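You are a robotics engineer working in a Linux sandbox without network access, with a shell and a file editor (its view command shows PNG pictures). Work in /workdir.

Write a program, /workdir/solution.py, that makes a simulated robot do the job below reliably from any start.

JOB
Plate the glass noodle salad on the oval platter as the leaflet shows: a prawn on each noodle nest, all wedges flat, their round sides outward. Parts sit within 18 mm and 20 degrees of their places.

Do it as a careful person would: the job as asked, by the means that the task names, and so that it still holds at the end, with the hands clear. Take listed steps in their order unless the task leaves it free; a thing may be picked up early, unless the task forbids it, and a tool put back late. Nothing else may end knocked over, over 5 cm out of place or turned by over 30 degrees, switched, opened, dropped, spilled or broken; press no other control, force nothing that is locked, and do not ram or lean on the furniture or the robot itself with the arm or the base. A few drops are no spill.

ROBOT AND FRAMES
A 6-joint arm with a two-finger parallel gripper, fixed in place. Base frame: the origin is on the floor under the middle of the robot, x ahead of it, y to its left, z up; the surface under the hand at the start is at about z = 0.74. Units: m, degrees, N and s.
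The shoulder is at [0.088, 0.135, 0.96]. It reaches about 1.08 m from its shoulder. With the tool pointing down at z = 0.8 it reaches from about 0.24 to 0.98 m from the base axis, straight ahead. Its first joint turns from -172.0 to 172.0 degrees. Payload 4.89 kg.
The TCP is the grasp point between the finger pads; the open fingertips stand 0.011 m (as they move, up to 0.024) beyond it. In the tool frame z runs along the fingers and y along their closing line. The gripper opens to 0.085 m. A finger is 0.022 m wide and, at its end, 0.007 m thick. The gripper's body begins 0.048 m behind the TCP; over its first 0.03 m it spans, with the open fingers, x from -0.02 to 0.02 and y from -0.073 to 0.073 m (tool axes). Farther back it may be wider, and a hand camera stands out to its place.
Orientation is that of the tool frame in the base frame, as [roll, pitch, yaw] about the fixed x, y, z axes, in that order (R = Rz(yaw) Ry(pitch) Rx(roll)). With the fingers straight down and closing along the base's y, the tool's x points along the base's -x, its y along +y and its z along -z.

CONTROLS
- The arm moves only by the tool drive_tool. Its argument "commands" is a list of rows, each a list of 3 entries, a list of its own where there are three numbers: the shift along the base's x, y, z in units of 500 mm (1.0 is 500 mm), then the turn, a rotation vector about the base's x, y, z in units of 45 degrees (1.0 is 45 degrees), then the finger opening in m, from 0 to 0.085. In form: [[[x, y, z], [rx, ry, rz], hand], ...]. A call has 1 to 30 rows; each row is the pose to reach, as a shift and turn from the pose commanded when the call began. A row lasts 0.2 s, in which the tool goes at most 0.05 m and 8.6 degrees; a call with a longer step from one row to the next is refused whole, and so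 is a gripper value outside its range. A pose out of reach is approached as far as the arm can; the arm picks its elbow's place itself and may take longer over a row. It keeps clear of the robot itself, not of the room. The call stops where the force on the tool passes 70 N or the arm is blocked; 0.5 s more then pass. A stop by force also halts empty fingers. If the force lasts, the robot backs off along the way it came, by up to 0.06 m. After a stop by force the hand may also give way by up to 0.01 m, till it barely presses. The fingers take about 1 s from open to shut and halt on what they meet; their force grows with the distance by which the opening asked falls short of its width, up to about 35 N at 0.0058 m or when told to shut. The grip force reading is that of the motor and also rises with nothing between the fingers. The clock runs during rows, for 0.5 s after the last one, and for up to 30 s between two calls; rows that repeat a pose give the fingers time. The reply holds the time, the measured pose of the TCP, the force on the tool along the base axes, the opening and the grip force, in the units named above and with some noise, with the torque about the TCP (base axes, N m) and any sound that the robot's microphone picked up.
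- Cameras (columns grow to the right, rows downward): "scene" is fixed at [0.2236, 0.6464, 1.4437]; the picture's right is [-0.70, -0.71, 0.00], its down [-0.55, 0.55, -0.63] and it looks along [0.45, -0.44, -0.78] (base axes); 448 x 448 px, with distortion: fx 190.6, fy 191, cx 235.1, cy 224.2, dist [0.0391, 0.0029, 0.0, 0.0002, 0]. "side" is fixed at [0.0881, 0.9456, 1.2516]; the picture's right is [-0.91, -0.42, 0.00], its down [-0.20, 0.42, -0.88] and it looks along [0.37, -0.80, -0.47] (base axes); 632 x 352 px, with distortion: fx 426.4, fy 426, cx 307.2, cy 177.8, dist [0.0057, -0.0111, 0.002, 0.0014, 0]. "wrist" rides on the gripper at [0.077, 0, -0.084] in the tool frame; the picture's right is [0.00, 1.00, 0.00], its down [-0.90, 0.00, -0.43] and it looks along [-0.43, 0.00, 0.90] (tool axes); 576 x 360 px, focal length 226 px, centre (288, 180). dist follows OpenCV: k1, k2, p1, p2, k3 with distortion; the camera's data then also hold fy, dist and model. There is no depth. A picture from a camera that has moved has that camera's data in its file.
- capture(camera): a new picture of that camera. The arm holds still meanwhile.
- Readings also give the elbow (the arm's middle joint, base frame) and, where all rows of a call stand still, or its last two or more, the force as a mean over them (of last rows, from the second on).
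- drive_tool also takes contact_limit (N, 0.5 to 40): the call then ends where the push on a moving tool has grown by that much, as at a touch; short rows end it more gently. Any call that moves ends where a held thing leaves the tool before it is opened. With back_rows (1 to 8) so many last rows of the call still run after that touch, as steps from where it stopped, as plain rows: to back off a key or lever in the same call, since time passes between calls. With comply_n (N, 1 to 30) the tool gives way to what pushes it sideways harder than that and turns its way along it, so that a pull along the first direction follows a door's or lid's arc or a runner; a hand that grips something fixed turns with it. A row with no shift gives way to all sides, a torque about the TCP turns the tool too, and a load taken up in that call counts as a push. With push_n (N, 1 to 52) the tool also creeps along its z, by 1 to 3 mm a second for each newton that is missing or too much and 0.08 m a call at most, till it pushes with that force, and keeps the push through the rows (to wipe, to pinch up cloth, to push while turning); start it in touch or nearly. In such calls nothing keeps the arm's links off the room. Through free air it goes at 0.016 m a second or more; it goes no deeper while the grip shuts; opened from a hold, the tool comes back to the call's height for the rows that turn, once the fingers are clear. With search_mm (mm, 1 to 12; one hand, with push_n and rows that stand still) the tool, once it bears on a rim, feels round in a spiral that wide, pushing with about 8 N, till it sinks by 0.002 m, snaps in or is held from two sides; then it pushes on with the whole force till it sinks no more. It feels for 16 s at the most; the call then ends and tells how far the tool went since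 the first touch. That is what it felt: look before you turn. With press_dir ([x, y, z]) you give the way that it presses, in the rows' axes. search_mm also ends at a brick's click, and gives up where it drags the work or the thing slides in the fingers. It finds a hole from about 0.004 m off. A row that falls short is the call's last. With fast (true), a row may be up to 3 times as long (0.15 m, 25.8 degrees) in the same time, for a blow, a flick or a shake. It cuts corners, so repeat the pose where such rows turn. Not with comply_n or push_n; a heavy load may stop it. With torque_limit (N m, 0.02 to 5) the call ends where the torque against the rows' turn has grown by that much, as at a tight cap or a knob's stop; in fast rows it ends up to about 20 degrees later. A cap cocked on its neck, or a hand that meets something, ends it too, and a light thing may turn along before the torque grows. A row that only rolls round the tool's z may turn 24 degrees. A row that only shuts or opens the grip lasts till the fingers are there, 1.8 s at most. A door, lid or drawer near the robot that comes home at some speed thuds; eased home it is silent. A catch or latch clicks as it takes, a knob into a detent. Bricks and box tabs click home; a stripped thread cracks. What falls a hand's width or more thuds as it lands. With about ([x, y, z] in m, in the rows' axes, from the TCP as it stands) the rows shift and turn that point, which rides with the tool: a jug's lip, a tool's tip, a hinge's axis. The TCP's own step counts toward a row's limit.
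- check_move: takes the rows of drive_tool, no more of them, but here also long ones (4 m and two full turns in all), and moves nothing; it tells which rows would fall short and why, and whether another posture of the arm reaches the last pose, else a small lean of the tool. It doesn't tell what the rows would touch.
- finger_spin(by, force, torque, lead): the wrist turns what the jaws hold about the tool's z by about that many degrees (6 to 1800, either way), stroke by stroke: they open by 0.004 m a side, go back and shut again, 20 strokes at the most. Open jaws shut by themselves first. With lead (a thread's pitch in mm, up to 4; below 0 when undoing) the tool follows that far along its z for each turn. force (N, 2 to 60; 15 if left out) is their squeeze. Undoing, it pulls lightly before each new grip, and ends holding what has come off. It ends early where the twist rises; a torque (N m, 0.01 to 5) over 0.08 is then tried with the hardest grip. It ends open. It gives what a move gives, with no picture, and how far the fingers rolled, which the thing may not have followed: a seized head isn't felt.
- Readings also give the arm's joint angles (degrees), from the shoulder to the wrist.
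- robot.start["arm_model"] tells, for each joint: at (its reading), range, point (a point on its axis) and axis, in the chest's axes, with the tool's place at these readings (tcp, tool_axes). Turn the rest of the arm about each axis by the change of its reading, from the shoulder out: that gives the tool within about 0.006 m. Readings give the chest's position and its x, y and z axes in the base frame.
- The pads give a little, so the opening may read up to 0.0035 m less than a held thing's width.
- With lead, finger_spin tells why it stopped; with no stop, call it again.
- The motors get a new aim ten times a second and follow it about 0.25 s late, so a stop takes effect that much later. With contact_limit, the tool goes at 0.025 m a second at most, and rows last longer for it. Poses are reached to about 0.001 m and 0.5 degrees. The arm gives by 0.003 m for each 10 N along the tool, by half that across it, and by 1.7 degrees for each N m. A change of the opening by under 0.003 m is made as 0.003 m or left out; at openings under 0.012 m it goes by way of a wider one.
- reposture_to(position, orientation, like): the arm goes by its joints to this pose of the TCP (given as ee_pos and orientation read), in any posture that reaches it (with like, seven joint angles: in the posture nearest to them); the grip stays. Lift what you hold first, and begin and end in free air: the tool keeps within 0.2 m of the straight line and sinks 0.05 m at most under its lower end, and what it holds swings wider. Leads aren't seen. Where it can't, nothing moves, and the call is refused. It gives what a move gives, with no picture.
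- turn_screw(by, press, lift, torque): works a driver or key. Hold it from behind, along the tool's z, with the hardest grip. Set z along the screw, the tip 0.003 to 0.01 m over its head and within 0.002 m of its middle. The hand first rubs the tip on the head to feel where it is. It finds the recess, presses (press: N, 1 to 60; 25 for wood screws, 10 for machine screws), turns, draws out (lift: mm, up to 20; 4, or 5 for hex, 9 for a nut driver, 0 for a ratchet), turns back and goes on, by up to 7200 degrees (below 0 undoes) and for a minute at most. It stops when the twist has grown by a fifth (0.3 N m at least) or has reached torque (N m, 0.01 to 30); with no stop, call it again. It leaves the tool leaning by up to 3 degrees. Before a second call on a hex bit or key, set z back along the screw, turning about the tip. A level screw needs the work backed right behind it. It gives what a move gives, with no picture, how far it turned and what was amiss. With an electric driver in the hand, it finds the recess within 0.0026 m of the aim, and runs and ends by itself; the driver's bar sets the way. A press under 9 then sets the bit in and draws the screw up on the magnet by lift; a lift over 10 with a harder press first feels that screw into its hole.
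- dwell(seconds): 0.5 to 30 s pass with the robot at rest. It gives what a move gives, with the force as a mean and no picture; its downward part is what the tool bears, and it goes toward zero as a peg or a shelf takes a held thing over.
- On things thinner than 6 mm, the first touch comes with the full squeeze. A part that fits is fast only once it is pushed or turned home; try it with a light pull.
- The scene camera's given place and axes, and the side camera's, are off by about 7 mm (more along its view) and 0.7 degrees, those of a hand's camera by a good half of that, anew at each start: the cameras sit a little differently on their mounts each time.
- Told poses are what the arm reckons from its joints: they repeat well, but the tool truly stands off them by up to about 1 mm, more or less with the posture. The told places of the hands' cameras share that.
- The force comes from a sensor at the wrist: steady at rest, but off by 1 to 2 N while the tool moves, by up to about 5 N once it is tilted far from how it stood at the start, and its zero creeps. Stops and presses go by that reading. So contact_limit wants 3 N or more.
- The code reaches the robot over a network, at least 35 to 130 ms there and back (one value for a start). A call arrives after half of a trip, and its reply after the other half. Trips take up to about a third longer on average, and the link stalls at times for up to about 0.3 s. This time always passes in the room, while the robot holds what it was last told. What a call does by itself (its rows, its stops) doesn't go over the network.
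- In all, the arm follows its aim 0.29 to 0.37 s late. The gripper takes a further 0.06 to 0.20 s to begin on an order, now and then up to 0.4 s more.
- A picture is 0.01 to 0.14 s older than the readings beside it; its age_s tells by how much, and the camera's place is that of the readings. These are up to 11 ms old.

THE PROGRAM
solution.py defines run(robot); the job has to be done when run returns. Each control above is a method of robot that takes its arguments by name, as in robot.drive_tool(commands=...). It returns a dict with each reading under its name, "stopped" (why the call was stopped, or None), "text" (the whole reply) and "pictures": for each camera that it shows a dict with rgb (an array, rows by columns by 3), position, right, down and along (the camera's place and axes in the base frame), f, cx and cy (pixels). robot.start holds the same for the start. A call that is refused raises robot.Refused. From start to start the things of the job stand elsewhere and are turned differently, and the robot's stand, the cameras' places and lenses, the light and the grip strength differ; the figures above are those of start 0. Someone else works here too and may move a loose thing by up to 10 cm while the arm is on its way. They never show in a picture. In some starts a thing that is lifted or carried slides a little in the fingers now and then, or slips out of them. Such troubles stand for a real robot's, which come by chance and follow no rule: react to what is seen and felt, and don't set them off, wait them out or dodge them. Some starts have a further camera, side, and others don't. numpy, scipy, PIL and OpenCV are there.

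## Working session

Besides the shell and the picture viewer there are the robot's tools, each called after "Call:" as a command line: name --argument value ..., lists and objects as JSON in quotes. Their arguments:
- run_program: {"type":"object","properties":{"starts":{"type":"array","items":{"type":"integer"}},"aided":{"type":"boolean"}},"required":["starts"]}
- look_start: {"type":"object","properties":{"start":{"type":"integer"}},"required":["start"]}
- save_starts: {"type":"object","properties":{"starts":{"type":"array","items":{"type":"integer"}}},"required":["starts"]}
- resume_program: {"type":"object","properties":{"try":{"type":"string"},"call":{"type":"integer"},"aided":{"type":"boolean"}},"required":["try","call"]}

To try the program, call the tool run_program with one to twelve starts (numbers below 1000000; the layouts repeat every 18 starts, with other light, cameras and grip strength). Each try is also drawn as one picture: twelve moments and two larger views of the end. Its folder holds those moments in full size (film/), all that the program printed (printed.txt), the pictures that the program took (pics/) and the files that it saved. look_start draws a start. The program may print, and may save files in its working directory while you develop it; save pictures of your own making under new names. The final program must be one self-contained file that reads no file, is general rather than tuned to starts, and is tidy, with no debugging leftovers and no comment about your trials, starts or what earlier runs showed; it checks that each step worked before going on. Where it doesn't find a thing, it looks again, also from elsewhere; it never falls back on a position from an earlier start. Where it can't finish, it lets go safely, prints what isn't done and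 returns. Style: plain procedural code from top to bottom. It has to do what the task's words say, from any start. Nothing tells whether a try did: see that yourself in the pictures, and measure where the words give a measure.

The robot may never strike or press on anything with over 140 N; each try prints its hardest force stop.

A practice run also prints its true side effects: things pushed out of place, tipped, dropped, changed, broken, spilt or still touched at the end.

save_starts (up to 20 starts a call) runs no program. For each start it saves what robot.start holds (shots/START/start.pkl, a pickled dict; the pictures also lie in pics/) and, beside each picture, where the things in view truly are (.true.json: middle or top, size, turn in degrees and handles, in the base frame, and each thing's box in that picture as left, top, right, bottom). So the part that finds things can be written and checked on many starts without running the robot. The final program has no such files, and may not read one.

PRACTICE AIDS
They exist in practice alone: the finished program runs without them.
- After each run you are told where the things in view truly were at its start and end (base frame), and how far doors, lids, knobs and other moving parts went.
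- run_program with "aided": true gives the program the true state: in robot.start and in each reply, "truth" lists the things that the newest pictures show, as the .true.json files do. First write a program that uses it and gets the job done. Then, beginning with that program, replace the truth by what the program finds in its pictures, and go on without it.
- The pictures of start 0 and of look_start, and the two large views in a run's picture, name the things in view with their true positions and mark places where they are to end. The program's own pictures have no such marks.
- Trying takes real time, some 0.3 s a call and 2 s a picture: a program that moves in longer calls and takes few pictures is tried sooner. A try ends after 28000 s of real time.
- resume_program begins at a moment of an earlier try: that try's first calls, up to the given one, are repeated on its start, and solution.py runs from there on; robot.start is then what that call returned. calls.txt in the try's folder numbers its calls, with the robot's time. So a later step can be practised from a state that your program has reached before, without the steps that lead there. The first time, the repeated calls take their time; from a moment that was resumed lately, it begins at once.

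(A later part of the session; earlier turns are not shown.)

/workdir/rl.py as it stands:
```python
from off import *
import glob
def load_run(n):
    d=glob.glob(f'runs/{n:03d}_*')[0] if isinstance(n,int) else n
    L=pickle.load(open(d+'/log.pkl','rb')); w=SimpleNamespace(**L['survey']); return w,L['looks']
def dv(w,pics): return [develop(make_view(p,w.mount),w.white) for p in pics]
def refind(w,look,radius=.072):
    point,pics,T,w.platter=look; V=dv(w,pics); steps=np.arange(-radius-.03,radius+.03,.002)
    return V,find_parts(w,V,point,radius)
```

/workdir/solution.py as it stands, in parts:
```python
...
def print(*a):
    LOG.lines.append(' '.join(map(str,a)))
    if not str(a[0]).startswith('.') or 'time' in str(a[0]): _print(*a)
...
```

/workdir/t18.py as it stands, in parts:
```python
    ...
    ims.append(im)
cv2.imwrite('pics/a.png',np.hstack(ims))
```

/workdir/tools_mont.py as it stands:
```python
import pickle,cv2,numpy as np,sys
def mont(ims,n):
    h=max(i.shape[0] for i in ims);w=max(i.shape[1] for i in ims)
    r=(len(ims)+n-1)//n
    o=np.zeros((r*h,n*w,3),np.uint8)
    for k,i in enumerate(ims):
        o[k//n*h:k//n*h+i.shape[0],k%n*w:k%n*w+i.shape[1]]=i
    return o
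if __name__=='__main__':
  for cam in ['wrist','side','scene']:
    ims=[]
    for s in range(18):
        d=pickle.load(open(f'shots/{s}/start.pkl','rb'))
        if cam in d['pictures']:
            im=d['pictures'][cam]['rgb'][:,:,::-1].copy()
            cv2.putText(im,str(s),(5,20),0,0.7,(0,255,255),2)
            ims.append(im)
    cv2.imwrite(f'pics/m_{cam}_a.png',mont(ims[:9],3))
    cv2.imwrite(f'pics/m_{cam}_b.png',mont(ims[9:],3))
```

```bash
cd /workdir; for s in 6 0; do echo "== $s"; grep -v -E '^\. (look|platter|end|stock|table|touch|calib)' runs/009_start$s/trace.txt | cut -c1-150 | awk '/step \(.(prawn|lime)/{p=1} /step \(.(nest|onion|tomato|bowl)/{p=0} p' ; done
```

```text
== 6
. step ('prawn', 0.058, 0.0, 80) 1 224.0
. plan prawn cost 3.1 width 0.0393 entry 0.0523 snug False lean 26 rel [-0.0014, 0.0014, 0.0178] goal [0.4395, 0.0973, 0.7788] 
. down -0.0003 None [0.2035, -0.0179, -0.3032] [0.6, -1.9, 1.9]
. grip 0.0363 0.0373 [1.6, 1.8, 2.2]
. grip 0.0355 0.0363 [4.4, 2.8, 3.0]
. placed -0.0004 None [-0.4, 0.5, 0.7] 2.8
. step ('prawn', 0.0, 0.0, 40) 1 265.0
. plan prawn cost 2.1 width 0.0398 entry 0.0528 snug False lean 0 rel [-0.0005, 0.0006, 0.0178] goal [0.5005, 0.1027, 0.7788] 
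. down -0.0 None [0.0257, -0.2024, -0.0154] [0.1, 0.2, 0.7]
. grip 0.0368 0.0373 [0.9, 0.0, 0.0]
. grip 0.036 0.0363 [0.1, 0.2, 0.7]
. grip 0.0352 0.0361 [1.8, 1.4, 2.0]
. grip 0.0344 0.0352 [4.7, 3.2, 3.9]
. placed -0.0003 None [-0.1, 0.4, 1.6] 3.6
. step ('prawn', 0.0, 0.0, 40) 2 313.6
. step ('prawn', -0.058, 0.0, 0) 1 321.1
. plan prawn cost 2.1 width 0.0398 entry 0.0528 snug False lean 0 rel [-0.0005, 0.0006, 0.0178] goal [0.5556, 0.1071, 0.7788] 
. down 0.0003 None [0.2454, 0.5398, 0.2846] [-0.1, 0.5, 0.7]
. grip 0.0368 0.038 [2.6, 2.8, 2.6]
. placed -0.0001 None [-0.5, 0.3, 0.5] 2.9
. step ('lime', 0.118, 0.022, -90) 1 672.8
. plan lime cost 1.3 width 0.0190 entry 0.0320 snug False lean 0 rel [0.0004, -0.0, 0.0198] goal [0.3822, 0.0707, 0.7528] 
. down -0.0003 None [0.1349, -0.306, -0.296] [-0.4, 0.2, 0.4]
. grip 0.0173 0.0184 [2.4, 3.1, 2.3]
. placed 0.0003 None [-0.7, 0.5, 0.3] 2.7
. step ('lime', 0.118, -0.022, -90) 1 708.5
. plan lime cost 1.3 width 0.0190 entry 0.0320 snug False lean 0 rel [0.0004, -0.0, 0.0198] goal [0.3777, 0.1145, 0.7528] 
. down 0.0001 None [0.0995, 0.1675, 0.104] [-0.7, 0.7, 0.8]
. grip 0.0173 0.0173 [0.2, 0.1, 0.0]
. grip 0.0165 0.0163 [0.1, 0.0, 0.4]
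. grip 0.0157 0.0161 [1.8, 1.8, 2.1]
. grip 0.0149 0.0147 [30.0, 1.1, 0.8]
. grip 0.0141 0.0145 [2.4, 2.1, 1.8]
. placed -0.0003 None [-0.8, 0.3, 0.3] 2.1
. step ('lime', 0.118, -0.022, -90) 2 764.9
Looking for another lime.
. plan lime cost 4.2 width 0.0190 entry 0.0250 snug False lean 16 rel [0.0004, -0.0, 0.0253] goal [0.3777, 0.1145, 0.7528] 
. down -0.0004 None [-0.076, 0.1027, -0.3778] [-1.2, -0.5, 0.4]
. grip 0.0173 0.0177 [0.1, 0.0, 0.1]
. grip 0.0165 0.0163 [0.0, 0.0, 0.0]
. grip 0.0157 0.0156 [0.4, 0.4, 0.3]
. grip 0.0149 0.0156 [1.7, 1.6, 1.6]
. grip 0.0141 0.0156 [1.3, 3.7, 3.3]
. placed -0.0001 None [0.0, 0.4, 0.7] 2.4
. step ('lime', 0.118, -0.022, -90) 3 825.6
Looking for another lime.
== 0
. step ('prawn', 0.058, 0.0, 80) 1 299.9
. plan prawn cost 2.1 width 0.0398 entry 0.0528 snug False lean 0 rel [-0.0005, 0.0006, 0.0178] goal [0.5241, 0.0759, 0.7789] 
. down 0.0002 None [0.0119, 0.1924, 0.1846] [0.2, -0.6, 0.7]
. grip 0.0368 0.0371 [0.1, 0.1, 0.0]
. grip 0.036 0.0358 [0.1, 0.1, 0.1]
. grip 0.0352 0.0352 [0.5, 0.7, 0.2]
. grip 0.0344 0.0349 [1.7, 1.4, 1.5]
. grip 0.0336 0.0346 [2.5, 1.3, 2.3]
. placed 0.0005 None [0.0, -1.0, -0.3] 1.9
. step ('prawn', 0.058, 0.0, 80) 2 352.5
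. plan prawn cost 4.4 width 0.0377 entry 0.0507 snug False lean 14 rel [-0.0037, 0.0079, 0.0199] goal [0.5241, 0.0759, 0.7789] 
. down -0.0002 None [-0.2011, 0.6529, -0.1969] [-0.7, -1.6, 1.1]
. grip 0.0347 0.0355 [5.5, 5.2, 4.9]
. placed 0.0002 None [-0.2, -1.6, 1.3] 4.5
. step ('prawn', 0.058, 0.0, 80) 3 384.7
. step ('prawn', 0.0, 0.0, 40) 1 384.7
. plan prawn cost 9.6 width 0.0364 entry 0.0494 snug True lean 8 rel [-0.0024, -0.0103, 0.0218] goal [0.5255, 0.1342, 0.7789] 
. down 0.0026 None [-0.0129, -0.3169, 1.1202] [-0.6, -0.7, 0.3]
. grip 0.0334 0.0352 [5.1, 5.0, 4.9]
. short stopped in row 3: the held thing left the tool; the commanded pose is now the measured one [0.3267, -0.1273, 0.8061] [-1.3, -0.5, -0.4] 0.0333
The prawn did not come up.
. step ('prawn', 0.0, 0.0, 40) 2 414.7
. short None [0.2749, -0.1253, 0.8252] [0.4, -0.5, 0.3] 0.0848 0.1 422.3 [-0.0049, -0.0006, 0.0007] [-63.3, -21.8, 0.0, 159.0, 137.3, 89.6, 86.7] []
. no plan
. step ('prawn', 0.0, 0.0, 40) 3 427.0
. plan prawn cost 2.1 width 0.0398 entry 0.0528 snug False lean 0 rel [-0.0005, 0.0006, 0.0178] goal [0.5255, 0.1342, 0.7789] 
. down -0.0002 None [0.0773, 0.2469, -0.2154] [0.3, -0.2, 0.4]
. grip 0.0368 0.0371 [0.0, 0.0, 0.0]
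. grip 0.036 0.0365 [0.1, 0.1, 0.1]
. grip 0.0352 0.0355 [0.0, 1.0, 0.2]
. grip 0.0344 0.0349 [1.0, 1.6, 1.0]
. grip 0.0336 0.0339 [25.3, 0.1, 0.1]
The prawn did not come up.
. step ('prawn', 0.0, 0.0, 40) 4 475.6
. plan prawn cost 10.3 width 0.0377 entry 0.0507 snug True lean 8 rel [-0.004, 0.0091, 0.0204] goal [0.5255, 0.1342, 0.7789] 
. down -0.0001 None [-0.4813, 0.1199, -1.6589] [0.3, -1.0, 0.9]
. grip 0.0347 0.0355 [4.5, 5.0, 4.9]
. placed 0.0007 None [0.4, -1.2, 1.4] 4.1
. step ('prawn', -0.058, 0.0, 0) 1 511.2
. no plan
. step ('prawn', -0.058, 0.0, 0) 2 517.7
. plan prawn cost 9.8 width 0.0364 entry 0.0494 snug True lean 9 rel [-0.0024, -0.0103, 0.0218] goal [0.5259, 0.1919, 0.7789] 
. short None [0.3267, -0.1295, 0.8031] [0.2, 0.0, 0.4] 0.0493 0.1 532.8 [-0.0004, 0.001, -0.0288] [-61.1, -7.8, 0.0, 159.2, 154.4, 81.2, 121.6] []
. down 0.0288 None [0.3619, -1.0422, 27.3007] [0.2, 0.0, 0.4]
The prawn did not come up.
. short None [0.2845, -0.1252, 0.827] [0.2, -0.9, -0.4] 0.0851 0.2 537.0 [-0.0193, 0.0027, -0.0001] [-63.8, -21.9, 0.0, 158.9, 137.5, 87.1, 118.8] []
. step ('prawn', -0.058, 0.0, 0) 3 541.0
. no plan
. step ('prawn', -0.058, 0.0, 0) 4 546.2
. no plan
. step ('prawn', -0.058, 0.0, 0) 5 552.4
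. no plan
. step ('prawn', -0.058, 0.0, 0) 6 558.7
. no plan
. step ('prawn', -0.058, 0.0, 0) 7 564.9
. no plan
. step ('prawn', -0.058, 0.0, 0) 8 571.0
. no plan
. step ('prawn', -0.058, 0.0, 0) 9 577.0
. no plan
. step ('lime', 0.118, 0.022, -90) 1 913.4
. plan lime cost 2.4 width 0.0190 entry 0.0320 snug False lean 29 rel [0.0044, -0.0, 0.0223] goal [0.5448, 0.017, 0.7529] 
. down 0.0007 None [0.013, -0.7784, 0.5274] [0.6, -2.0, 0.8]
. grip 0.0173 0.0179 [2.6, 3.3, 2.6]
. placed 0.0001 None [-0.1, -0.7, 0.8] 3.3
. step ('lime', 0.118, -0.022, -90) 1 948.8
. plan lime cost 1.3 width 0.0190 entry 0.0320 snug False lean 0 rel [0.0004, -0.0, 0.0198] goal [0.5008, 0.0174, 0.7529] 
. down -0.0002 None [-0.2341, -0.0201, -0.196] [-0.3, -0.4, 1.0]
. grip 0.0173 0.0173 [28.2, 0.1, 0.1]
. grip 0.0165 0.016 [0.0, 0.0, 0.1]
. grip 0.0157 0.016 [0.0, 0.0, 0.0]
. grip 0.0149 0.0157 [2.7, 2.1, 2.2]
. placed -0.0001 None [-0.4, -1.0, 0.8] 2.3
. step ('lime', 0.118, -0.022, -90) 2 1075.9
. no plan
. step ('lime', 0.118, -0.022, -90) 3 1080.6
. plan lime cost 1.6 width 0.0190 entry 0.0320 snug False lean 0 rel [0.0004, -0.0, 0.0198] goal [0.5376, -0.1548, 0.7569] STAGE
. down 0.0005 None [0.0015, 0.0256, 0.504] [-0.4, -0.8, 1.3]
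. grip 0.0173 0.0176 [1.4, 0.1, 0.2]
. grip 0.0165 0.0166 [1.0, 1.2, 0.9]
. grip 0.0157 0.0163 [2.0, 3.0, 2.2]
. placed 0.0001 None [-0.5, -0.9, 0.9] 2.2
. step ('lime', 0.118, -0.022, -90) 4 1124.5
. plan lime cost 3.1 width 0.0190 entry 0.0320 snug False lean 9 rel [0.0044, -0.0, 0.0223] goal [0.4376, -0.1547, 0.7569] STAGE
. down 0.0008 None [0.4052, 0.1476, 0.8159] [-0.3, -0.6, 0.7]
. grip 0.0173 0.0176 [0.1, 0.1, 0.0]
. grip 0.0165 0.0166 [0.5, 0.1, 0.2]
. grip 0.0157 0.0163 [1.6, 1.9, 1.5]
. grip 0.0149 0.0154 [5.2, 5.4, 5.2]
. placed 0.0002 None [-0.4, -1.1, 1.3] 5.7
. step ('lime', 0.118, -0.022, -90) 5 1176.3
. plan lime cost 1.3 width 0.0190 entry 0.0320 snug False lean 0 rel [0.0004, -0.0, 0.0198] goal [0.5008, 0.0174, 0.7529] 
. down -0.0004 None [0.1648, 0.0765, -0.396] [-0.7, -0.9, 0.9]
. grip 0.0173 0.0176 [0.0, 0.1, 0.0]
. grip 0.0165 0.0166 [1.1, 0.9, 0.7]
. grip 0.0157 0.0163 [2.2, 1.8, 1.7]
. grip 0.0149 0.0154 [0.1, 0.4, 0.8]
. grip 0.0141 0.0154 [19.4, 1.4, 1.7]
. short stopped in row 1: the held thing left the tool; the commanded pose is now the measured one [0.5366, -0.1556, 0.7849] [-0.7, -1.0, 0.6] 0.0154 
. placed -0.0 None [-0.3, -1.6, 1.3] 1.5
. step ('lime', 0.118, 0.022, -90) 2 1257.4
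. plan lime cost 1.3 width 0.0190 entry 0.0320 snug False lean 0 rel [0.0004, -0.0, 0.0198] goal [0.5448, 0.017, 0.7529] 
. down 0.0001 None [-0.1654, -0.5582, 0.104] [-0.4, -1.6, 1.4]
. grip 0.0173 0.0173 [0.2, 0.1, 0.0]
. grip 0.0165 0.016 [0.0, 0.0, 0.0]
. grip 0.0157 0.016 [0.0, 0.0, 0.1]
. grip 0.0149 0.0154 [25.1, 0.0, 0.1]
. grip 0.0141 0.0144 [0.9, 0.9, 1.0]
. placed -0.0001 None [-0.5, -1.1, 1.6] 1.7
. step ('lime', 0.118, -0.022, -90) 6 1309.8
. plan lime cost 1.6 width 0.0190 entry 0.0320 snug False lean 0 rel [0.0004, -0.0, 0.0198] goal [0.5376, -0.1548, 0.7569] STAGE
. down 0.0 None [-0.0506, -0.4399, 0.004] [-0.5, -1.0, 1.1]
. grip 0.0173 0.0176 [0.1, 0.0, 0.0]
. grip 0.0165 0.0166 [0.0, 0.1, 0.1]
. grip 0.0157 0.0157 [0.1, 0.0, 0.0]
. grip 0.0149 0.0147 [0.0, 0.1, 0.0]
. grip 0.0141 0.0144 [1.9, 2.3, 1.5]
. placed 0.0008 None [-0.8, -0.4, 1.8] 2.1
. step ('lime', 0.118, -0.022, -90) 7 1361.9
. plan lime cost 4.3 width 0.0190 entry 0.0280 snug False lean 14 rel [0.0004, -0.0, 0.0253] goal [0.4376, -0.1547, 0.7569] STAGE
. down -0.0002 None [-0.1929, -0.0, -0.2499] [-0.3, -0.6, 1.0]
. grip 0.0173 0.0176 [0.1, 0.0, 0.1]
. grip 0.0165 0.0163 [0.1, 0.1, 0.0]
. grip 0.0157 0.016 [0.3, 0.1, 0.5]
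. grip 0.0149 0.0147 [0.4, 0.6, 0.3]
. grip 0.0141 0.0144 [1.9, 1.6, 1.7]
The lime did not come up.
. step ('lime', 0.118, 0.022, -90) 3 1443.6
. plan lime cost 1.3 width 0.0190 entry 0.0320 snug False lean 0 rel [0.0004, -0.0, 0.0198] goal [0.5448, 0.017, 0.7529] 
. down 0.0004 None [0.0159, -0.5935, 0.404] [-0.5, -1.5, 1.3]
. grip 0.0173 0.0166 [0.0, 0.0, 0.0]
. grip 0.0165 0.0166 [0.0, 0.1, 0.0]
. grip 0.0157 0.016 [0.0, 0.1, 0.1]
. grip 0.0149 0.0147 [0.2, 0.0, 0.0]
. grip 0.0141 0.0144 [2.0, 1.9, 1.7]
. placed 0.0004 None [-0.7, -0.8, 1.2] 1.8
. time 1529.0 real 1434
Not done: the prawn at (-0.058, 0.0) on the platter.
```

```bash
cd /workdir && for s in 8 17; do echo "== $s"; grep -v -E '^\. (look|platter|end|stock|table|touch|calib)' runs/009_start$s/trace.txt | cut -c1-150 | awk '/step \(.(prawn|lime)/{p=1} /step \(.(nest|onion|tomato|bowl)/{p=0} p' | head -70 ; done
```

```text
== 8
. step ('prawn', 0.058, 0.0, 80) 1 218.4
. plan prawn cost 2.5 width 0.0397 entry 0.0527 snug False lean 0 rel [-0.0009, 0.0008, 0.0178] goal [0.5436, 0.0575, 0.7786] 
. down -0.0001 None [-0.0715, -0.4121, -0.1174] [-0.6, -0.7, 0.0]
. grip 0.0367 0.0376 [0.7, 0.5, 0.8]
. grip 0.0359 0.0364 [0.0, 0.0, 0.0]
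. grip 0.0351 0.036 [0.7, 0.8, 0.6]
. grip 0.0343 0.0348 [0.1, 1.3, 0.8]
. grip 0.0335 0.034 [1.5, 0.6, 1.7]
. placed -0.0 None [0.0, -0.7, 0.1] 1.2
. step ('prawn', 0.058, 0.0, 80) 2 270.9
. plan prawn cost 7.6 width 0.0407 entry 0.0537 snug True lean 7 rel [-0.0032, -0.0048, 0.0214] goal [0.5436, 0.0575, 0.7786] 
. down 0.0 None [0.8017, -0.2488, -1.4962] [0.3, -1.2, 0.3]
. grip 0.0377 0.0384 [0.6, 0.4, 0.7]
. grip 0.0369 0.0376 [3.8, 3.9, 3.8]
. placed -0.0005 None [0.0, -0.5, 1.0] 4.5
. step ('prawn', 0.058, 0.0, 80) 3 308.1
. step ('prawn', 0.0, 0.0, 40) 1 308.1
. plan prawn cost 2.1 width 0.0398 entry 0.0528 snug False lean 0 rel [-0.0005, 0.0006, 0.0178] goal [0.5463, 0.116, 0.7786] 
. down 0.0002 None [0.2263, -0.156, 0.1846] [-0.2, -0.8, -0.8]
. grip 0.0368 0.0376 [0.3, 1.1, 0.1]
. grip 0.036 0.0364 [4.2, 3.6, 3.9]
. placed -0.0002 None [-0.2, -0.3, 0.6] 3.6
. step ('prawn', -0.058, 0.0, 0) 1 346.6
. plan prawn cost 2.5 width 0.0396 entry 0.0526 snug False lean 0 rel [-0.0012, 0.0004, 0.0178] goal [0.5475, 0.1723, 0.7786] 
. down 0.0005 None [0.0884, 0.2443, 0.4759] [0.5, -0.9, 0.7]
. grip 0.0366 0.0376 [0.9, 0.8, 0.8]
. grip 0.0358 0.0364 [0.1, 0.0, 0.1]
. grip 0.035 0.0356 [1.0, 1.6, 1.2]
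. grip 0.0342 0.0348 [0.1, 1.7, 1.5]
. grip 0.0334 0.034 [4.3, 3.9, 4.5]
. placed -0.0 None [0.7, -0.5, -0.5] 3.9
. step ('prawn', -0.058, 0.0, 0) 2 405.9
Looking for another prawn.
. step ('lime', 0.118, 0.022, -90) 1 853.4
. plan lime cost 1.3 width 0.0190 entry 0.0320 snug False lean 0 rel [0.0004, -0.0, 0.0198] goal [0.5652, -0.0025, 0.7526] 
. down 0.0004 None [0.4825, 0.1625, 0.404] [0.3, -0.9, -0.1]
. grip 0.0173 0.0184 [3.1, 3.0, 2.9]
. placed 0.0003 None [0.0, -0.2, 0.2] 2.8
. step ('lime', 0.118, -0.022, -90) 1 891.4
. plan lime cost 1.3 width 0.0190 entry 0.0320 snug False lean 0 rel [0.0004, -0.0, 0.0198] goal [0.5212, -0.0019, 0.7526] 
. down -0.0007 None [0.6202, 0.274, -0.696] [-0.3, -0.8, -0.6]
. grip 0.0173 0.0184 [3.2, 2.8, 3.0]
. placed 0.0004 None [0.1, -0.8, -0.2] 2.4
. step ('lime', 0.118, -0.022, -90) 2 927.9
Looking for another lime.
== 17
. step ('prawn', 0.058, 0.0, 80) 1 212.8
. plan prawn cost 2.1 width 0.0398 entry 0.0528 snug False lean 0 rel [-0.0005, 0.0006, 0.0178] goal [0.4158, 0.5133, 0.7786] 
. down 0.0001 None [0.4944, -0.2069, 0.0846] [-0.5, 0.1, 1.0]
. grip 0.0368 0.0381 [1.8, 1.7, 1.4]
. grip 0.036 0.0378 [2.6, 3.3, 2.7]
. placed 0.0001 None [0.0, -0.2, 0.7] 2.8
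. step ('prawn', 0.0, 0.0, 40) 1 254.0
. plan prawn cost 3.6 width 0.0377 entry 0.0507 snug False lean 0 rel [-0.0027, 0.004, 0.0179] goal [0.3688, 0.4798, 0.7786] 
. down -0.0003 None [-0.1087, -0.002, -0.2547] [-0.1, 0.4, 0.5]
. grip 0.0347 0.0365 [3.5, 4.1, 3.0]
. placed 0.0001 None [-0.6, -0.5, 1.0] 3.8
. step ('prawn', -0.058, 0.0, 0) 1 293.6
. plan prawn cost 2.9 width 0.0398 entry 0.0528 snug False lean 0 rel [-0.0005, 0.0006, 0.0178] goal [0.3208, 0.4456, 0.7786] 
. down -0.0004 None [0.3757, 0.3236, -0.4154] [-0.7, 0.3, 0.9]
. grip 0.0368 0.0381 [1.6, 1.2, 2.2]
. grip 0.036 0.0378 [2.9, 2.9, 2.7]
. placed -0.0001 None [-0.7, -0.1, 0.4] 3.3
. step ('lime', 0.118, 0.022, -90) 1 706.4
. plan lime cost 1.3 width 0.0190 entry 0.0320 snug False lean 0 rel [0.0004, -0.0, 0.0198] goal [0.4507, 0.5647, 0.7526] 
. down -0.0006 None [-0.7015, 0.569, -0.596] [-0.3, 0.1, 0.6]
. grip 0.0173 0.0176 [0.1, 0.1, 0.0]
. grip 0.0165 0.0176 [1.8, 1.2, 1.7]
. grip 0.0157 0.0173 [3.0, 3.6, 3.2]
. placed 0.001 None [-0.5, -0.1, 0.6] 3.7
. step ('lime', 0.118, -0.022, -90) 1 750.8
. plan lime cost 6.7 width 0.0130 entry 0.0260 snug False lean 9 rel [-0.0086, -0.0, 0.0272] goal [0.6838, 0.2436, 0.7684] STAGE
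. down 0.0002 None [0.4953, 0.059, 0.2214] [-0.9, -0.7, 0.0]
. grip 0.0113 0.0128 [2.0, 1.2, 1.9]
. grip 0.0105 0.0125 [4.0, 3.7, 3.7]
. placed -0.0002 None [-2.5, 0.4, -1.0] 4.3
. step ('lime', 0.118, -0.022, -90) 2 793.1
. plan lime cost 4.8 width 0.0130 entry 0.0260 snug False lean 22 rel [-0.0076, -0.0, 0.0254] goal [0.6838, 0.2436, 0.7684] STAGE
. down 0.0002 None [-0.1217, -0.38, 0.189] [-1.1, -2.0, 0.2]
. grip 0.0113 0.0128 [2.8, 2.1, 2.8]
. placed -0.0 None [-2.5, 0.0, -1.2] 2.4
. step ('lime', 0.118, -0.022, -90) 3 826.9
Looking for another lime.
. plan lime cost 3.6 width 0.0130 entry 0.0260 snug False lean 17 rel [0.0004, -0.0, 0.0254] goal [0.6838, 0.2436, 0.7684] STAGE
. down -0.0006 None [0.6545, -0.1693, -0.6608] [-1.0, -1.0, 1.1]
. grip 0.0113 0.0128 [2.4, 2.6, 2.2]
. placed -0.0009 None [-2.0, -0.6, -0.2] 2.1
. step ('lime', 0.118, -0.022, -90) 4 915.0
. plan lime cost 3.6 width 0.0130 entry 0.0260 snug False lean 14 rel [0.0004, -0.0, 0.0254] goal [0.6838, 0.2436, 0.7684] STAGE
. down -0.0 None [0.5516, -0.2099, -0.0487] [-0.8, -0.8, 0.6]
. grip 0.0113 0.0128 [2.1, 2.6, 2.2]
. placed 0.0002 None [-2.2, -0.2, -0.7] 2.5
. step ('lime', 0.118, -0.022, -90) 5 949.1
. plan lime cost 4.2 width 0.0130 entry 0.0260 snug False lean 22 rel [-0.0036, -0.0, 0.0254] goal [0.6838, 0.2436, 0.7684] STAGE
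. down 0.0002 None [0.0575, 0.0123, 0.1978] [-1.2, -1.6, 0.6]
. grip 0.0113 0.0128 [1.9, 2.6, 2.5]
. placed 0.0005 None [-2.6, -0.7, -0.4] 2.0
. step ('lime', 0.118, -0.022, -90) 6 983.4
. plan lime cost 3.1 width 0.0130 entry 0.0260 snug False lean 0 rel [0.0004, -0.0, 0.0224] goal [0.6838, 0.2436, 0.7684] STAGE
. down 0.0 None [-0.2418, 0.2908, 0.008] [-0.3, -0.4, 0.4]
. grip 0.0113 0.0128 [3.3, 2.6, 3.4]
. placed -0.0002 None [-2.7, 0.8, -1.0] 3.1
. step ('lime', 0.118, -0.022, -90) 7 1017.1
. plan lime cost 4.2 width 0.0130 entry 0.0260 snug False lean 18 rel [0.0044, -0.0, 0.0254] goal [0.6838, 0.2436, 0.7684] STAGE
. down -0.0 None [0.4644, 0.1612, -0.0505] [-1.3, -1.0, 1.0]
. grip 0.0113 0.0128 [1.7, 1.8, 2.0]
. grip 0.0105 0.0128 [3.3, 3.4, 3.4]
. placed -0.0005 None [-2.6, -0.2, -0.6] 3.6
. step ('lime', 0.118, -0.022, -90) 8 1057.2
. plan lime cost 3.1 width 0.0130 entry 0.0260 snug False lean 10 rel [0.0004, -0.0, 0.0224] goal [0.6838, 0.2436, 0.7684] STAGE
. down -0.0003 None [0.0404, -0.4717, -0.3444] [-0.9, -0.6, 0.6]
. grip 0.0113 0.0128 [3.3, 3.2, 2.8]
. placed -0.0008 None [-3.3, 0.2, -0.5] 3.7
. step ('lime', 0.118, -0.022, -90) 9 1090.0
. plan lime cost 3.1 width 0.0130 entry 0.0260 snug False lean 0 rel [0.0004, -0.0, 0.0224] goal [0.6838, 0.2436, 0.7684] STAGE
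. down -0.0005 None [0.3987, 0.2523, -0.492] [-0.3, -0.6, 0.6]
```

```bash
cd /workdir && export OMP_NUM_THREADS=1 OPENBLAS_NUM_THREADS=1; cat > t21.py <<'E'
# in-hand pictures of a run: python t21.py dir [first last]
from off import *
import glob
ims=[]
for a in sys.argv[1:]:
    d,*rng=a.split(':')
    fs=sorted(glob.glob(f'runs/{d}/pics/*_wrist.png'),key=lambda f:int(f.split('/')[-1].split('_')[0]))
    C=[(int(l.split()[0]),float(l.split()[1])) for l in open(f'runs/{d}/calls.txt') if 'capture' in l]; calls=[c[0] for c in C]
    for i,(c,t) in enumerate(C):
        if c-2 not in calls and c+2 not in calls and c>55 and (not rng or any(float(r.split('-')[0])<t<float(r.split('-')[1]) for r in rng)):
            im=cv2.resize(cv2.imread(fs[i+1])[130:330,188:388],None,fx=1.2,fy=1.2); cv2.putText(im,f'{d[4:]} {t}',(3,14),0,.5,(255,255,255)); ims.append(im)
cv2.imwrite('pics/a.png',mont(ims[:24],6))
E
python3 t21.py 009_start6:224-360:672-830 009_start0:299-520:913-1230 009_start8:218-400
```

```text
(no output)
```

View /workdir/pics/a.png

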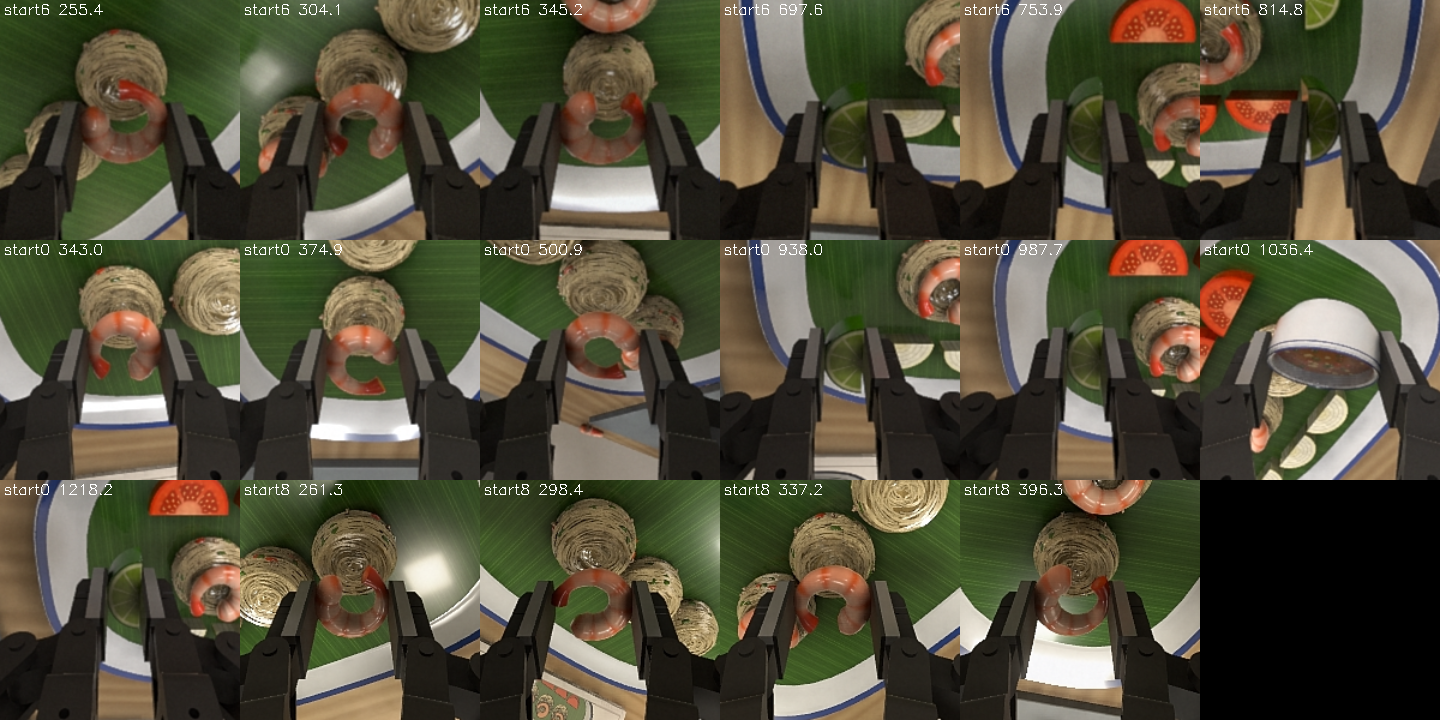

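```bash
cd /workdir && export OMP_NUM_THREADS=1 OPENBLAS_NUM_THREADS=1; python3 - <<'E'
from rl import *
for d in ('runs/008_start3','runs/009_start0','runs/009_start6','runs/009_start8','runs/009_start17'):
    w,L=load_run(d); S={}
    for i,l in enumerate(L):
        for t in l[2]:
            S.setdefault((t['name'],tuple(t['size'])),[]).append(i)
    print(d,{k:(v[0],v[-1]) for k,v in S.items()})
print(L[-1][2][2])
E
ls runs/004* runs/005_start0; grep -n "grip\|gap" runs/005_start0/solution.py | head -30; cut -c1-260 runs/005_start0/printed.txt | head -40
```

```text
runs/008_start3 {('oval platter', (0.346, 0.216, 0.022)): (0, 73), ('glass noodle nest', (0.052, 0.051, 0.026)): (0, 73), ('prawn', (0.039, 0.039, 0.013)): (0, 73), ('tomato wedge', (0.046, 0.025, 0.013)): (0, 73), ('onion wedge', (0.046, 0.021, 0.013)): (0, 73), ('lime wedge', (0.038, 0.019, 0.013)): (0, 73)}
runs/009_start0 {('oval platter', (0.346, 0.216, 0.022)): (0, 89), ('glass noodle nest', (0.052, 0.051, 0.026)): (0, 89), ('prawn', (0.039, 0.039, 0.013)): (0, 89), ('tomato wedge', (0.046, 0.025, 0.013)): (0, 89), ('onion wedge', (0.046, 0.021, 0.013)): (0, 89), ('lime wedge', (0.038, 0.019, 0.013)): (0, 89)}
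runs/009_start6 {('oval platter', (0.346, 0.216, 0.022)): (0, 44), ('glass noodle nest', (0.052, 0.051, 0.026)): (0, 44), ('prawn', (0.039, 0.039, 0.013)): (0, 44), ('tomato wedge', (0.046, 0.025, 0.013)): (0, 44), ('onion wedge', (0.046, 0.021, 0.013)): (0, 44), ('lime wedge', (0.038, 0.019, 0.013)): (0, 44)}
runs/009_start8 {('oval platter', (0.346, 0.216, 0.022)): (0, 51), ('glass noodle nest', (0.052, 0.051, 0.026)): (0, 51), ('prawn', (0.039, 0.039, 0.013)): (0, 51), ('tomato wedge', (0.046, 0.025, 0.013)): (0, 51), ('onion wedge', (0.046, 0.021, 0.013)): (0, 51), ('lime wedge', (0.038, 0.019, 0.013)): (0, 51)}
runs/009_start17 {('oval platter', (0.346, 0.216, 0.022)): (0, 82), ('glass noodle nest', (0.052, 0.051, 0.026)): (0, 82), ('prawn', (0.039, 0.039, 0.013)): (0, 82), ('tomato wedge', (0.046, 0.025, 0.013)): (0, 82), ('onion wedge', (0.046, 0.021, 0.013)): (0, 82), ('lime wedge', (0.038, 0.019, 0.013)): (0, 82)}
{'name': 'prawn', 'centre': [0.368, 0.478, 0.779], 'size': [0.039, 0.039, 0.013], 'yaw': 75.0, 'tilt': 0, 'foot_top_z': [0.772, 0.785]}
runs/004_start0:
calls.txt
close.pkl
film
film.png
pics
printed.txt
solution.py

runs/005_start0:
calls.txt
film
film.png
pics
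printed.txt
solution.py
23:def show(tag,r): print(tag,r['ee_pos'][2],r['finger_gap'],r['grip_force'],(r['stopped'] or '')[:50])
24:def grip(robot,g):
39:        grip(robot,w+0.004)
40:        r=grip(robot,w-d); show('%.4f'%(w-d),r)
45:        r=go(robot,[x,y,z+0.027],R); grip(robot,w+0.014)
0.0245 0.7663 0.0243 0.8 
  dwell 0.7663 0.0243 0.6 
  lift 0.8004 0.0243 0.5 
   [([0.046, 0.025, 0.013], 0.78)]
0.0240 0.7767 0.024 1.0 
  dwell 0.7767 0.024 1.4 
  lift 0.81 0.024 1.0 
   [([0.046, 0.025, 0.013], 0.79)]
0.0240 0.7768 0.0243 0.8 
  dwell 0.7768 0.0243 1.0 
  lift 0.8103 0.0243 1.2 
   [([0.046, 0.025, 0.013], 0.79)]
0.0240 0.7667 0.0243 0.4 
  dwell 0.7666 0.0243 0.7 
  lift 0.8 0.0243 0.6 
   [([0.046, 0.025, 0.013], 0.78)]
```

```bash
cd /workdir && cat runs/005_start0/solution.py; for s in 2 5 13; do cut -c1-100 runs/005_start$s/printed.txt | paste - - - - | cut -c1-150; done; echo; sed -n 20,80p runs/004_start0/solution.py; cut -c1-150 runs/004_start0/printed.txt | head -70
```

```text
import numpy as np, pickle, cv2
from scipy.spatial.transform import Rotation as Rot
DOWN=np.diag([-1.,1.,-1.])
class S: pass
def init(robot):
    S.p=np.array(robot.start['ee_pos']); S.R=Rot.from_euler('xyz',robot.start['orientation'],degrees=True).as_matrix(); S.g=0.085
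def Rz(a): return Rot.from_euler('z',a,degrees=True).as_matrix()
def Ry(a): return Rot.from_euler('y',a,degrees=True).as_matrix()
def go(robot,p,R,g=None,step=0.045,**kw):
    p=np.array(p,float)
    if g is not None: S.g=g
    while True:
        d=p-S.p; rv=Rot.from_matrix(R@S.R.T).as_rotvec(degrees=True)
        n=max(1,int(np.ceil(max(np.linalg.norm(d)/step,np.linalg.norm(rv)/8.0))))
        m=min(n,30)
        rows=[[list(d*k/n/0.5),list(rv*k/n/45),S.g] for k in range(1,m+1)]
        r=robot.drive_tool(commands=rows,**kw)
        S.p=S.p+d*m/n; S.R=Rot.from_rotvec(rv*m/n,degrees=True).as_matrix()@S.R
        if r['stopped']:
            print('stopped',r['text']); S.p=np.array(r['ee_pos']); return r
        if m==n: return r
CAM=np.array([0.077,0,-0.084])
def show(tag,r): print(tag,r['ee_pos'][2],r['finger_gap'],r['grip_force'],(r['stopped'] or '')[:50])
def grip(robot,g):
    S.g=g
    return robot.drive_tool(commands=[[[0,0,0],[0,0,0],g]]*2)
def run(robot):
    init(robot)
    T=robot.start['truth']
    px=T[0]['centre'][0]
    sq={0.522:[0.0005,0.001,0.001,0.001],0.549:[0.0015]*4,0.509:[0.002]*4,0.515:[0.0025]*4}[px]
    for t,d in zip([t for t in T if t['name']=='tomato wedge'],sq):
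        x,y,_=t['centre']; z=t['foot_top_z'][0]; w=0.025
        yaw=(t['yaw']+90)%180-90
        R=Rz(yaw)@DOWN
        go(robot,[S.p[0],S.p[1],0.88],S.R)
        go(robot,[x,y,0.85],R,w+0.014)
        go(robot,[x,y,z+0.0265],R)
        grip(robot,w+0.004)
        r=grip(robot,w-d); show('%.4f'%(w-d),r)
        r=robot.dwell(seconds=2); show('  dwell',r)
        r=go(robot,[x,y,z+0.06],R); show('  lift',r)
        r=robot.capture(camera='wrist')
        print('  ',[(u['size'],u['centre'][2]) for u in r['truth'] if u['name']=='tomato wedge' and np.hypot(u['centre'][0]-x,u['centre'][1]-y)<0.02])
        r=go(robot,[x,y,z+0.027],R); grip(robot,w+0.014)
    go(robot,[S.p[0],S.p[1],0.85],S.R)
0.0225 0.7669 0.0237 3.2 	  dwell 0.7669 0.0237 2.3 	  lift 0.8001 0.0237 2.8 	   [([0.046, 0.025, 0.013], 0.78)]
0.0225 0.7769 0.0237 3.1 	  dwell 0.7769 0.0237 3.3 	  lift 0.8105 0.0237 2.7 	   [([0.046, 0.025, 0.013], 0.79)]
0.0225 0.7766 0.0237 3.0 	  dwell 0.7766 0.0237 3.0 	  lift 0.8102 0.0237 3.4 	   [([0.046, 0.025, 0.013], 0.79)]
0.0225 0.7671 0.0237 3.5 	  dwell 0.7671 0.0237 3.1 	  lift 0.7998 0.0237 2.7 	   [([0.046, 0.025, 0.013], 0.779)]
0.0235 0.7669 0.0239 1.3 	  dwell 0.7669 0.0239 1.4 	  lift 0.7999 0.0239 1.4 	   [([0.046, 0.025, 0.013], 0.78)]
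0.0235 0.7766 0.0244 0.5 	  dwell 0.7766 0.0239 0.9 	  lift 0.8101 0.0239 1.0 	   [([0.046, 0.025, 0.013], 0.79)]
0.0235 0.7764 0.0237 1.8 	  dwell 0.7764 0.0237 2.1 	  lift 0.8097 0.0237 1.8 	   [([0.046, 0.025, 0.013], 0.79)]
0.0235 0.7767 0.0239 1.1 	  dwell 0.7767 0.0239 1.2 	  lift 0.81 0.0239 0.9 	   [([0.046, 0.025, 0.013], 0.79)]
0.0230 0.7669 0.0235 1.3 	  dwell 0.7669 0.0235 1.5 	  lift 0.8001 0.0235 2.1 	   [([0.046, 0.025, 0.013], 0.78)]
0.0230 0.7769 0.0232 0.1 stopped in row 2: the held thing left the tool; th	  dwell 0.7769 0.0232 0.1 	  lift 0.81 0.0232 0.1 	   [([0.046, 0.025, 0.0
0.0230 0.7766 0.0241 1.5 	  dwell 0.7766 0.0241 1.8 	  lift 0.8106 0.0241 1.1 	   [([0.046, 0.025, 0.013], 0.79)]
0.0230 0.7672 0.0235 1.3 	  dwell 0.7672 0.0235 1.3 	  lift 0.8002 0.0235 0.7 	   [([0.046, 0.025, 0.013], 0.78)]

            print('stopped',r['text']); S.p=np.array(r['ee_pos']); return r
        if m==n: return r
CAM=np.array([0.077,0,-0.084])
def show(tag,r): print(tag,r['time'],r['ee_pos'],r['force'],r['finger_gap'],r['grip_force'],r['stopped'])
def grip(robot,g):
    S.g=g
    return robot.drive_tool(commands=[[[0,0,0],[0,0,0],g]]*2)
def run(robot):
    init(robot)
    out=[]
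    go(robot,[0.68,0.45,0.9],DOWN)
    for g in [0.085,0.07,0.055,0.04,0.025,0.0]:
        go(robot,[0.69,0.45,0.775],DOWN,g); r=grip(robot,g); show('g',r)
        r=go(robot,[0.69,0.45,0.74],DOWN,step=0.002,contact_limit=4); show('touch',r)
        r=robot.dwell(seconds=0.5); show('  dwell',r)
        go(robot,[0.69,0.45,0.80],DOWN)
        out.append(robot.capture(camera='wrist'))
    go(robot,[0.6,0.3,0.85],DOWN)
    for x,y in [(0.522,0.136),(0.522+.075,0.136),(0.522+.088,0.136)]:
        go(robot,[x,y,0.80],Rz(90)@DOWN)
        r=go(robot,[x,y,0.75],Rz(90)@DOWN,step=0.002,contact_limit=4); show('leaf',r)
        r=robot.dwell(seconds=0.5); show('  dwell',r)
        go(robot,[x,y,0.80],Rz(90)@DOWN)
    for name,x,y,z,yaw,w in [('nest',0.342,0.039,0.74,0,0.052),('tomato',0.338,0.253,0.74,44,0.025),('onion',0.452,0.47,0.75,-90,0.021),('lime',0.528,-0.282,0.75,77,0.019),('prawn',0.534,-0.198,0.75,-6,0.039)]:
        R=Rz(yaw)@DOWN
        go(robot,[S.p[0],S.p[1],0.85],S.R)
        go(robot,[x,y,0.85],R,w+0.02)
        go(robot,[x,y,z+0.027],R)
        for d in [0.006,0.003,0,-0.003,-0.006]:
            r=grip(robot,w+d); show(name+' %.3f'%(w+d),r)
            if r['grip_force']>5: break
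        r=go(robot,[x,y,z+0.06],R); show('lift',r)
        out.append(robot.capture(camera='wrist'))
        r=go(robot,[x,y,z+0.027],R); grip(robot,w+0.02)
    go(robot,[S.p[0],S.p[1],0.85],S.R)
    # gripper portraits for the side camera
    for yaw,g in [(25,0.085),(25,0.03),(115,0.03)]:
        go(robot,[0.3,0.45,1.1],Rz(0)@DOWN,g)
        go(robot,[0.19,0.72,1.06],Rz(yaw-90)@DOWN,g)
        out.append(robot.capture(camera='side'))
    pickle.dump(out,open('close.pkl','wb'))
g 5.5 [0.69, 0.4498, 0.7751] [0.3, -0.1, 0.2] 0.0851 0.0 None
stopped time: 9.1
ee_pos: [0.69, 0.45, 0.7509]
orientation: [180.0, 0.0, -180.0]
force: [-0.2, 0.0, 1.5]
moment: [0.0, -0.03, 0.01]
finger_gap: 0.0851
grip_force: 0.4
joint angles: [25.6, 53.1, 0.0, 71.5, 124.6, 90.0, 25.5]
elbow: [0.3629, 0.153, 1.2152]
joints allow a turn about the tool's z of: [150.0, -200.0]
chest position: [0.0, -0.0001, 0.9599]
chest axes: [[1.0, 0.0, 0.0], [0.0, 1.0, 0.0], [0.0, 0.0, 1.0]]
stopped in row 15: the force on the tool changed by as much as was asked; the commanded pose now lies on the row's line, as far along as the tool got
touch 9.1 [0.69, 0.45, 0.7509] [-0.2, 0.0, 1.5] 0.0851 0.4 stopped in row 15: the force on the tool changed by as much as was asked; the commanded pos
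  dwell 10.2 [0.69, 0.45, 0.7509] [0.3, 0.1, 1.4] 0.0851 0.2 None
g 14.2 [0.6904, 0.4494, 0.775] [0.3, -0.4, 0.0] 0.0704 0.1 None
stopped time: 17.2
ee_pos: [0.6903, 0.4494, 0.756]
orientation: [180.0, 0.0, -180.0]
force: [-0.1, -0.2, 0.4]
moment: [0.04, 0.0, 0.0]
finger_gap: 0.0704
grip_force: 0.4
joint angles: [25.5, 52.6, 0.0, 71.5, 124.1, 90.0, 25.5]
elbow: [0.3618, 0.152, 1.2181]
joints allow a turn about the tool's z of: [150.0, -200.0]
chest position: [0.0, -0.0001, 0.9599]
chest axes: [[1.0, 0.0, 0.0], [0.0, 1.0, 0.0], [0.0, 0.0, 1.0]]
stopped in row 12: the force on the tool changed by as much as was asked; the commanded pose now lies on the row's line, as far along as the tool got
touch 17.2 [0.6903, 0.4494, 0.756] [-0.1, -0.2, 0.4] 0.0704 0.4 stopped in row 12: the force on the tool changed by as much as was asked; the commande
  dwell 18.4 [0.6904, 0.4494, 0.756] [-0.2, -0.2, 0.7] 0.0704 0.3 None
g 22.1 [0.6894, 0.4503, 0.7756] [0.0, 0.1, 0.7] 0.055 0.0 None
stopped time: 24.8
ee_pos: [0.6893, 0.4502, 0.7601]
orientation: [180.0, 0.0, -180.0]
force: [0.2, -0.1, 0.6]
moment: [0.01, 0.01, 0.01]
finger_gap: 0.055
grip_force: 0.1
joint angles: [25.6, 52.3, 0.0, 71.5, 123.8, 90.0, 25.6]
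elbow: [0.3601, 0.1519, 1.22]
joints allow a turn about the tool's z of: [150.0, -200.0]
chest position: [0.0, -0.0001, 0.9599]
chest axes: [[1.0, 0.0, 0.0], [0.0, 1.0, 0.0], [0.0, 0.0, 1.0]]
stopped in row 10: the force on the tool changed by as much as was asked; the commanded pose now lies on the row's line, as far along as the tool got
touch 24.8 [0.6893, 0.4502, 0.7601] [0.2, -0.1, 0.6] 0.055 0.1 stopped in row 10: the force on the tool changed by as much as was asked; the commanded
  dwell 26.0 [0.6894, 0.4502, 0.7601] [0.3, 0.0, 0.5] 0.055 0.1 None
g 29.7 [0.6903, 0.4496, 0.7751] [0.3, -0.4, -0.2] 0.0403 0.1 None
stopped time: 32.0
ee_pos: [0.6904, 0.4498, 0.7627]
orientation: [180.0, 0.0, -180.0]
force: [0.2, 0.3, 0.8]
moment: [-0.04, 0.01, 0.01]
finger_gap: 0.0403
grip_force: 0.1
joint angles: [25.5, 52.1, 0.0, 71.3, 123.5, 90.0, 25.5]
elbow: [0.36, 0.151, 1.2209]
joints allow a turn about the tool's z of: [150.0, -200.0]
chest position: [0.0, -0.0001, 0.9599]
chest axes: [[1.0, 0.0, 0.0], [0.0, 1.0, 0.0], [0.0, 0.0, 1.0]]
stopped in row 8: the force on the tool changed by as much as was asked; the commanded pose now lies on the row's line, as far along as the tool got
touch 32.0 [0.6904, 0.4498, 0.7627] [0.2, 0.3, 0.8] 0.0403 0.1 stopped in row 8: the force on the tool changed by as much as was asked; the commanded 
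  dwell 33.2 [0.6905, 0.4498, 0.7627] [-0.1, 0.4, 0.7] 0.0403 0.1 None
g 37.0 [0.6899, 0.4507, 0.775] [-0.1, 0.1, 0.6] 0.0253 0.0 None
stopped time: 39.3
ee_pos: [0.69, 0.4509, 0.7637]
orientation: [180.0, 0.1, -180.0]
force: [0.8, 0.2, 0.6]
moment: [-0.03, 0.11, 0.01]
```

```bash
cd /workdir && cat > t22.py <<'E'
import re,sys,glob,numpy as np
# all grip sequences by kind
for kind in sys.argv[1].split(','):
  print('==',kind)
  for f in sys.argv[2:]:
    k=None; seq=[]
    for l in list(open(f))+['. plan x']:
        if l.startswith('. plan'):
            if seq and k==kind: print(f.split('/')[1][2:],f'w{w*1e3:.1f}',' '.join(seq))
            k=l.split()[2]; seq=[]
            if k!='x': w=float(l.split()[6])
        if l.startswith('. grip'):
            v=[float(x) for x in re.findall(r'[\d]+\.[\d]+',l)]
            seq.append(f'{(w-v[0])*1e3:.1f}:'+'/'.join(f'{x:g}' for x in v[2:]))
E
python3 t22.py nest,onion,tomato,bowl runs/009*/trace.txt | cut -c1-170
```

```text
== nest
9_start0 w52.0 1.8:1.6/1.5/1.8 2.4:2.7/2.3/2.8
9_start0 w52.0 1.8:1.6/1.8/1.6 2.4:1.7/2.3/2.6
9_start0 w51.8 1.8:0/0/0 2.4:0.1/0.1/0.1 3.0:0.1/0.1/0 3.6:0.1/0/0.1 4.2:0/0.1/0.1 4.8:0/0.1/0.1 5.4:0.1/0.1/0 6.0:0/0.1/0.1
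9_start0 w51.8 1.8:0.8/1.1/0.9 2.4:1.1/1.3/1.4 3.0:24/0/0 3.6:0.9/1.3/1.1 4.2:1.1/1.7/2.2 4.8:2.2/2.7/2.5
9_start17 w51.8 1.8:1/0.9/0.7 2.4:1.6/1.5/1.1 3.0:7.3/2/2.6
9_start17 w51.8 1.8:2.1/2.1/1.8 2.4:2.2/1.9/2.8
9_start17 w51.8 1.8:2.3/1.8/1.3 2.4:3.2/3.3/3
9_start6 w52.0 1.8:0.9/1.5/0.9 2.4:2.3/2.4/1.9
9_start6 w52.0 1.8:1.6/1.5/1.8 2.4:2.3/1.9/2.1 3.0:4/4.4/4.1
9_start6 w52.0 1.8:1.4/1.5/1.1 2.4:1.9/2.3/2.1 3.0:3.7/3.7/4.6
9_start8 w52.0 1.8:1.3/1.5/1.8 2.4:4.6/2.8/2.2
9_start8 w52.0 1.8:1.2/1.6/1.5 2.4:0.6/3/3
9_start8 w51.8 1.8:1.6/1.2/1 2.4:4/4.6/4.2
== onion
9_start0 w21.0 1.7:1.7/2.9/2.6
9_start0 w21.0 1.7:1/2/1.4 2.3:2.7/2.2/2.8
9_start0 w21.0 1.7:20.3/0/0.4 2.3:2.2/1.9/1.7 2.9:0.1/2/2.1
9_start0 w21.0 1.7:2.6/2.3/2.9
9_start17 w21.0 1.7:2.1/1.7/3
9_start17 w21.0 1.7:1.8/2.1/2
9_start17 w21.0 1.7:14.5/1.5/1.4 2.3:3.6/3.6/3.4
9_start17 w21.0 1.7:2.5/2.1/2.1
9_start17 w21.0 1.7:1.6/1.6/1.4 2.3:3.2/3.2/3.5
9_start6 w21.0 1.7:3.1/2.6/3.7
9_start6 w21.0 1.7:29.3/2.6/2.5
9_start6 w21.0 1.7:28.7/3.2/3.2
9_start6 w21.0 1.7:3.8/3.7/3.3
9_start8 w21.0 1.7:0/0.1/2 2.3:6.2/6.4/6.4
9_start8 w21.0 1.7:2.1/1.9/1.7 2.3:4.9/4.3/3.8
9_start8 w21.0 1.7:2.9/2.9/2.8
9_start8 w21.0 1.7:2.7/2.7/2.2
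== tomato
9_start0 w25.0 0.6:0.7/0.4/0.7
9_start0 w25.0 0.6:0.1/0.1/0.1 0.9:0/0.1/0 1.2:1.7/1.2/0.6
9_start0 w25.0 0.6:0.5/0.1/0.1 0.9:0/0/0.1 1.2:1.6/1.6/0.6
9_start0 w25.0 0.6:0.2/0.1/0.7 0.9:0.1/0/0 1.2:1.4/0.9/1
9_start17 w25.0 0.6:0.4/0.4/0.2 0.9:0.2/0.1/0.1 1.2:0.8/1.3/1.1
9_start17 w25.0 0.6:0.8/1/1
9_start17 w25.0 0.6:1/1.3/0.8
9_start17 w25.0 0.6:0.3/0.6/0.6 0.9:0.1/0.1/0 1.2:0.4/1.3/1.7
9_start6 w25.0 0.6:0.4/0.2/0.2 0.9:0.3/0.3/0.4 1.2:1.2/1.2/0.9
9_start6 w25.0 0.6:0.2/0/0.7 0.9:0.1/0.4/0.1 1.2:1.2/1.4/0.8
9_start6 w25.0 0.6:0.4/0.9/0.3 0.9:0.2/0.5/0.3 1.2:1.9/0.9/1
9_start6 w25.0 0.6:0.2/0.1/0.1 0.9:1.3/0.9/1.1
9_start8 w25.0 0.6:0.2/0.2/0.1 0.9:0/0.1/0 1.2:1.2/1.7/1.5
9_start8 w25.0 0.6:0/0/0.1 0.9:0.1/1.1/0.8
9_start8 w25.0 0.6:0.9/0.6/0.5 0.9:1.2/0.5/1
9_start8 w25.0 0.6:0/0/0 0.9:0.2/0/0 1.2:1.4/0.7/0.9
9_start8 w25.0 0.6:0.1/0.1/0.1 0.9:0/0/0.1 1.2:0.9/1.2/1.7
== bowl
9_start0 w50.0 1.5:4.7/4.2/4.5 2.2:19.9/20.4/19.7
9_start17 w50.0 1.5:0.7/0.6/0 2.2:1.5/0.5/0.6 2.9:1.8/1.4/1 3.6:2.3/2.5/2.1 4.3:2.7/2.1/2
9_start17 w50.0 1.5:5.7/4.7/4.8 2.2:4.8/4.9/5.5 2.9:5.5/4.9/5.1 3.6:19.1/18.8/19.3
9_start6 w50.0 1.5:2.6/2/2.9 2.2:2.7/0.1/30.5 2.9:18.8/18/18.6
9_start8 w49.8 1.5:2.8/2.8/2.7 2.2:17.3/16.9/17.7
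```

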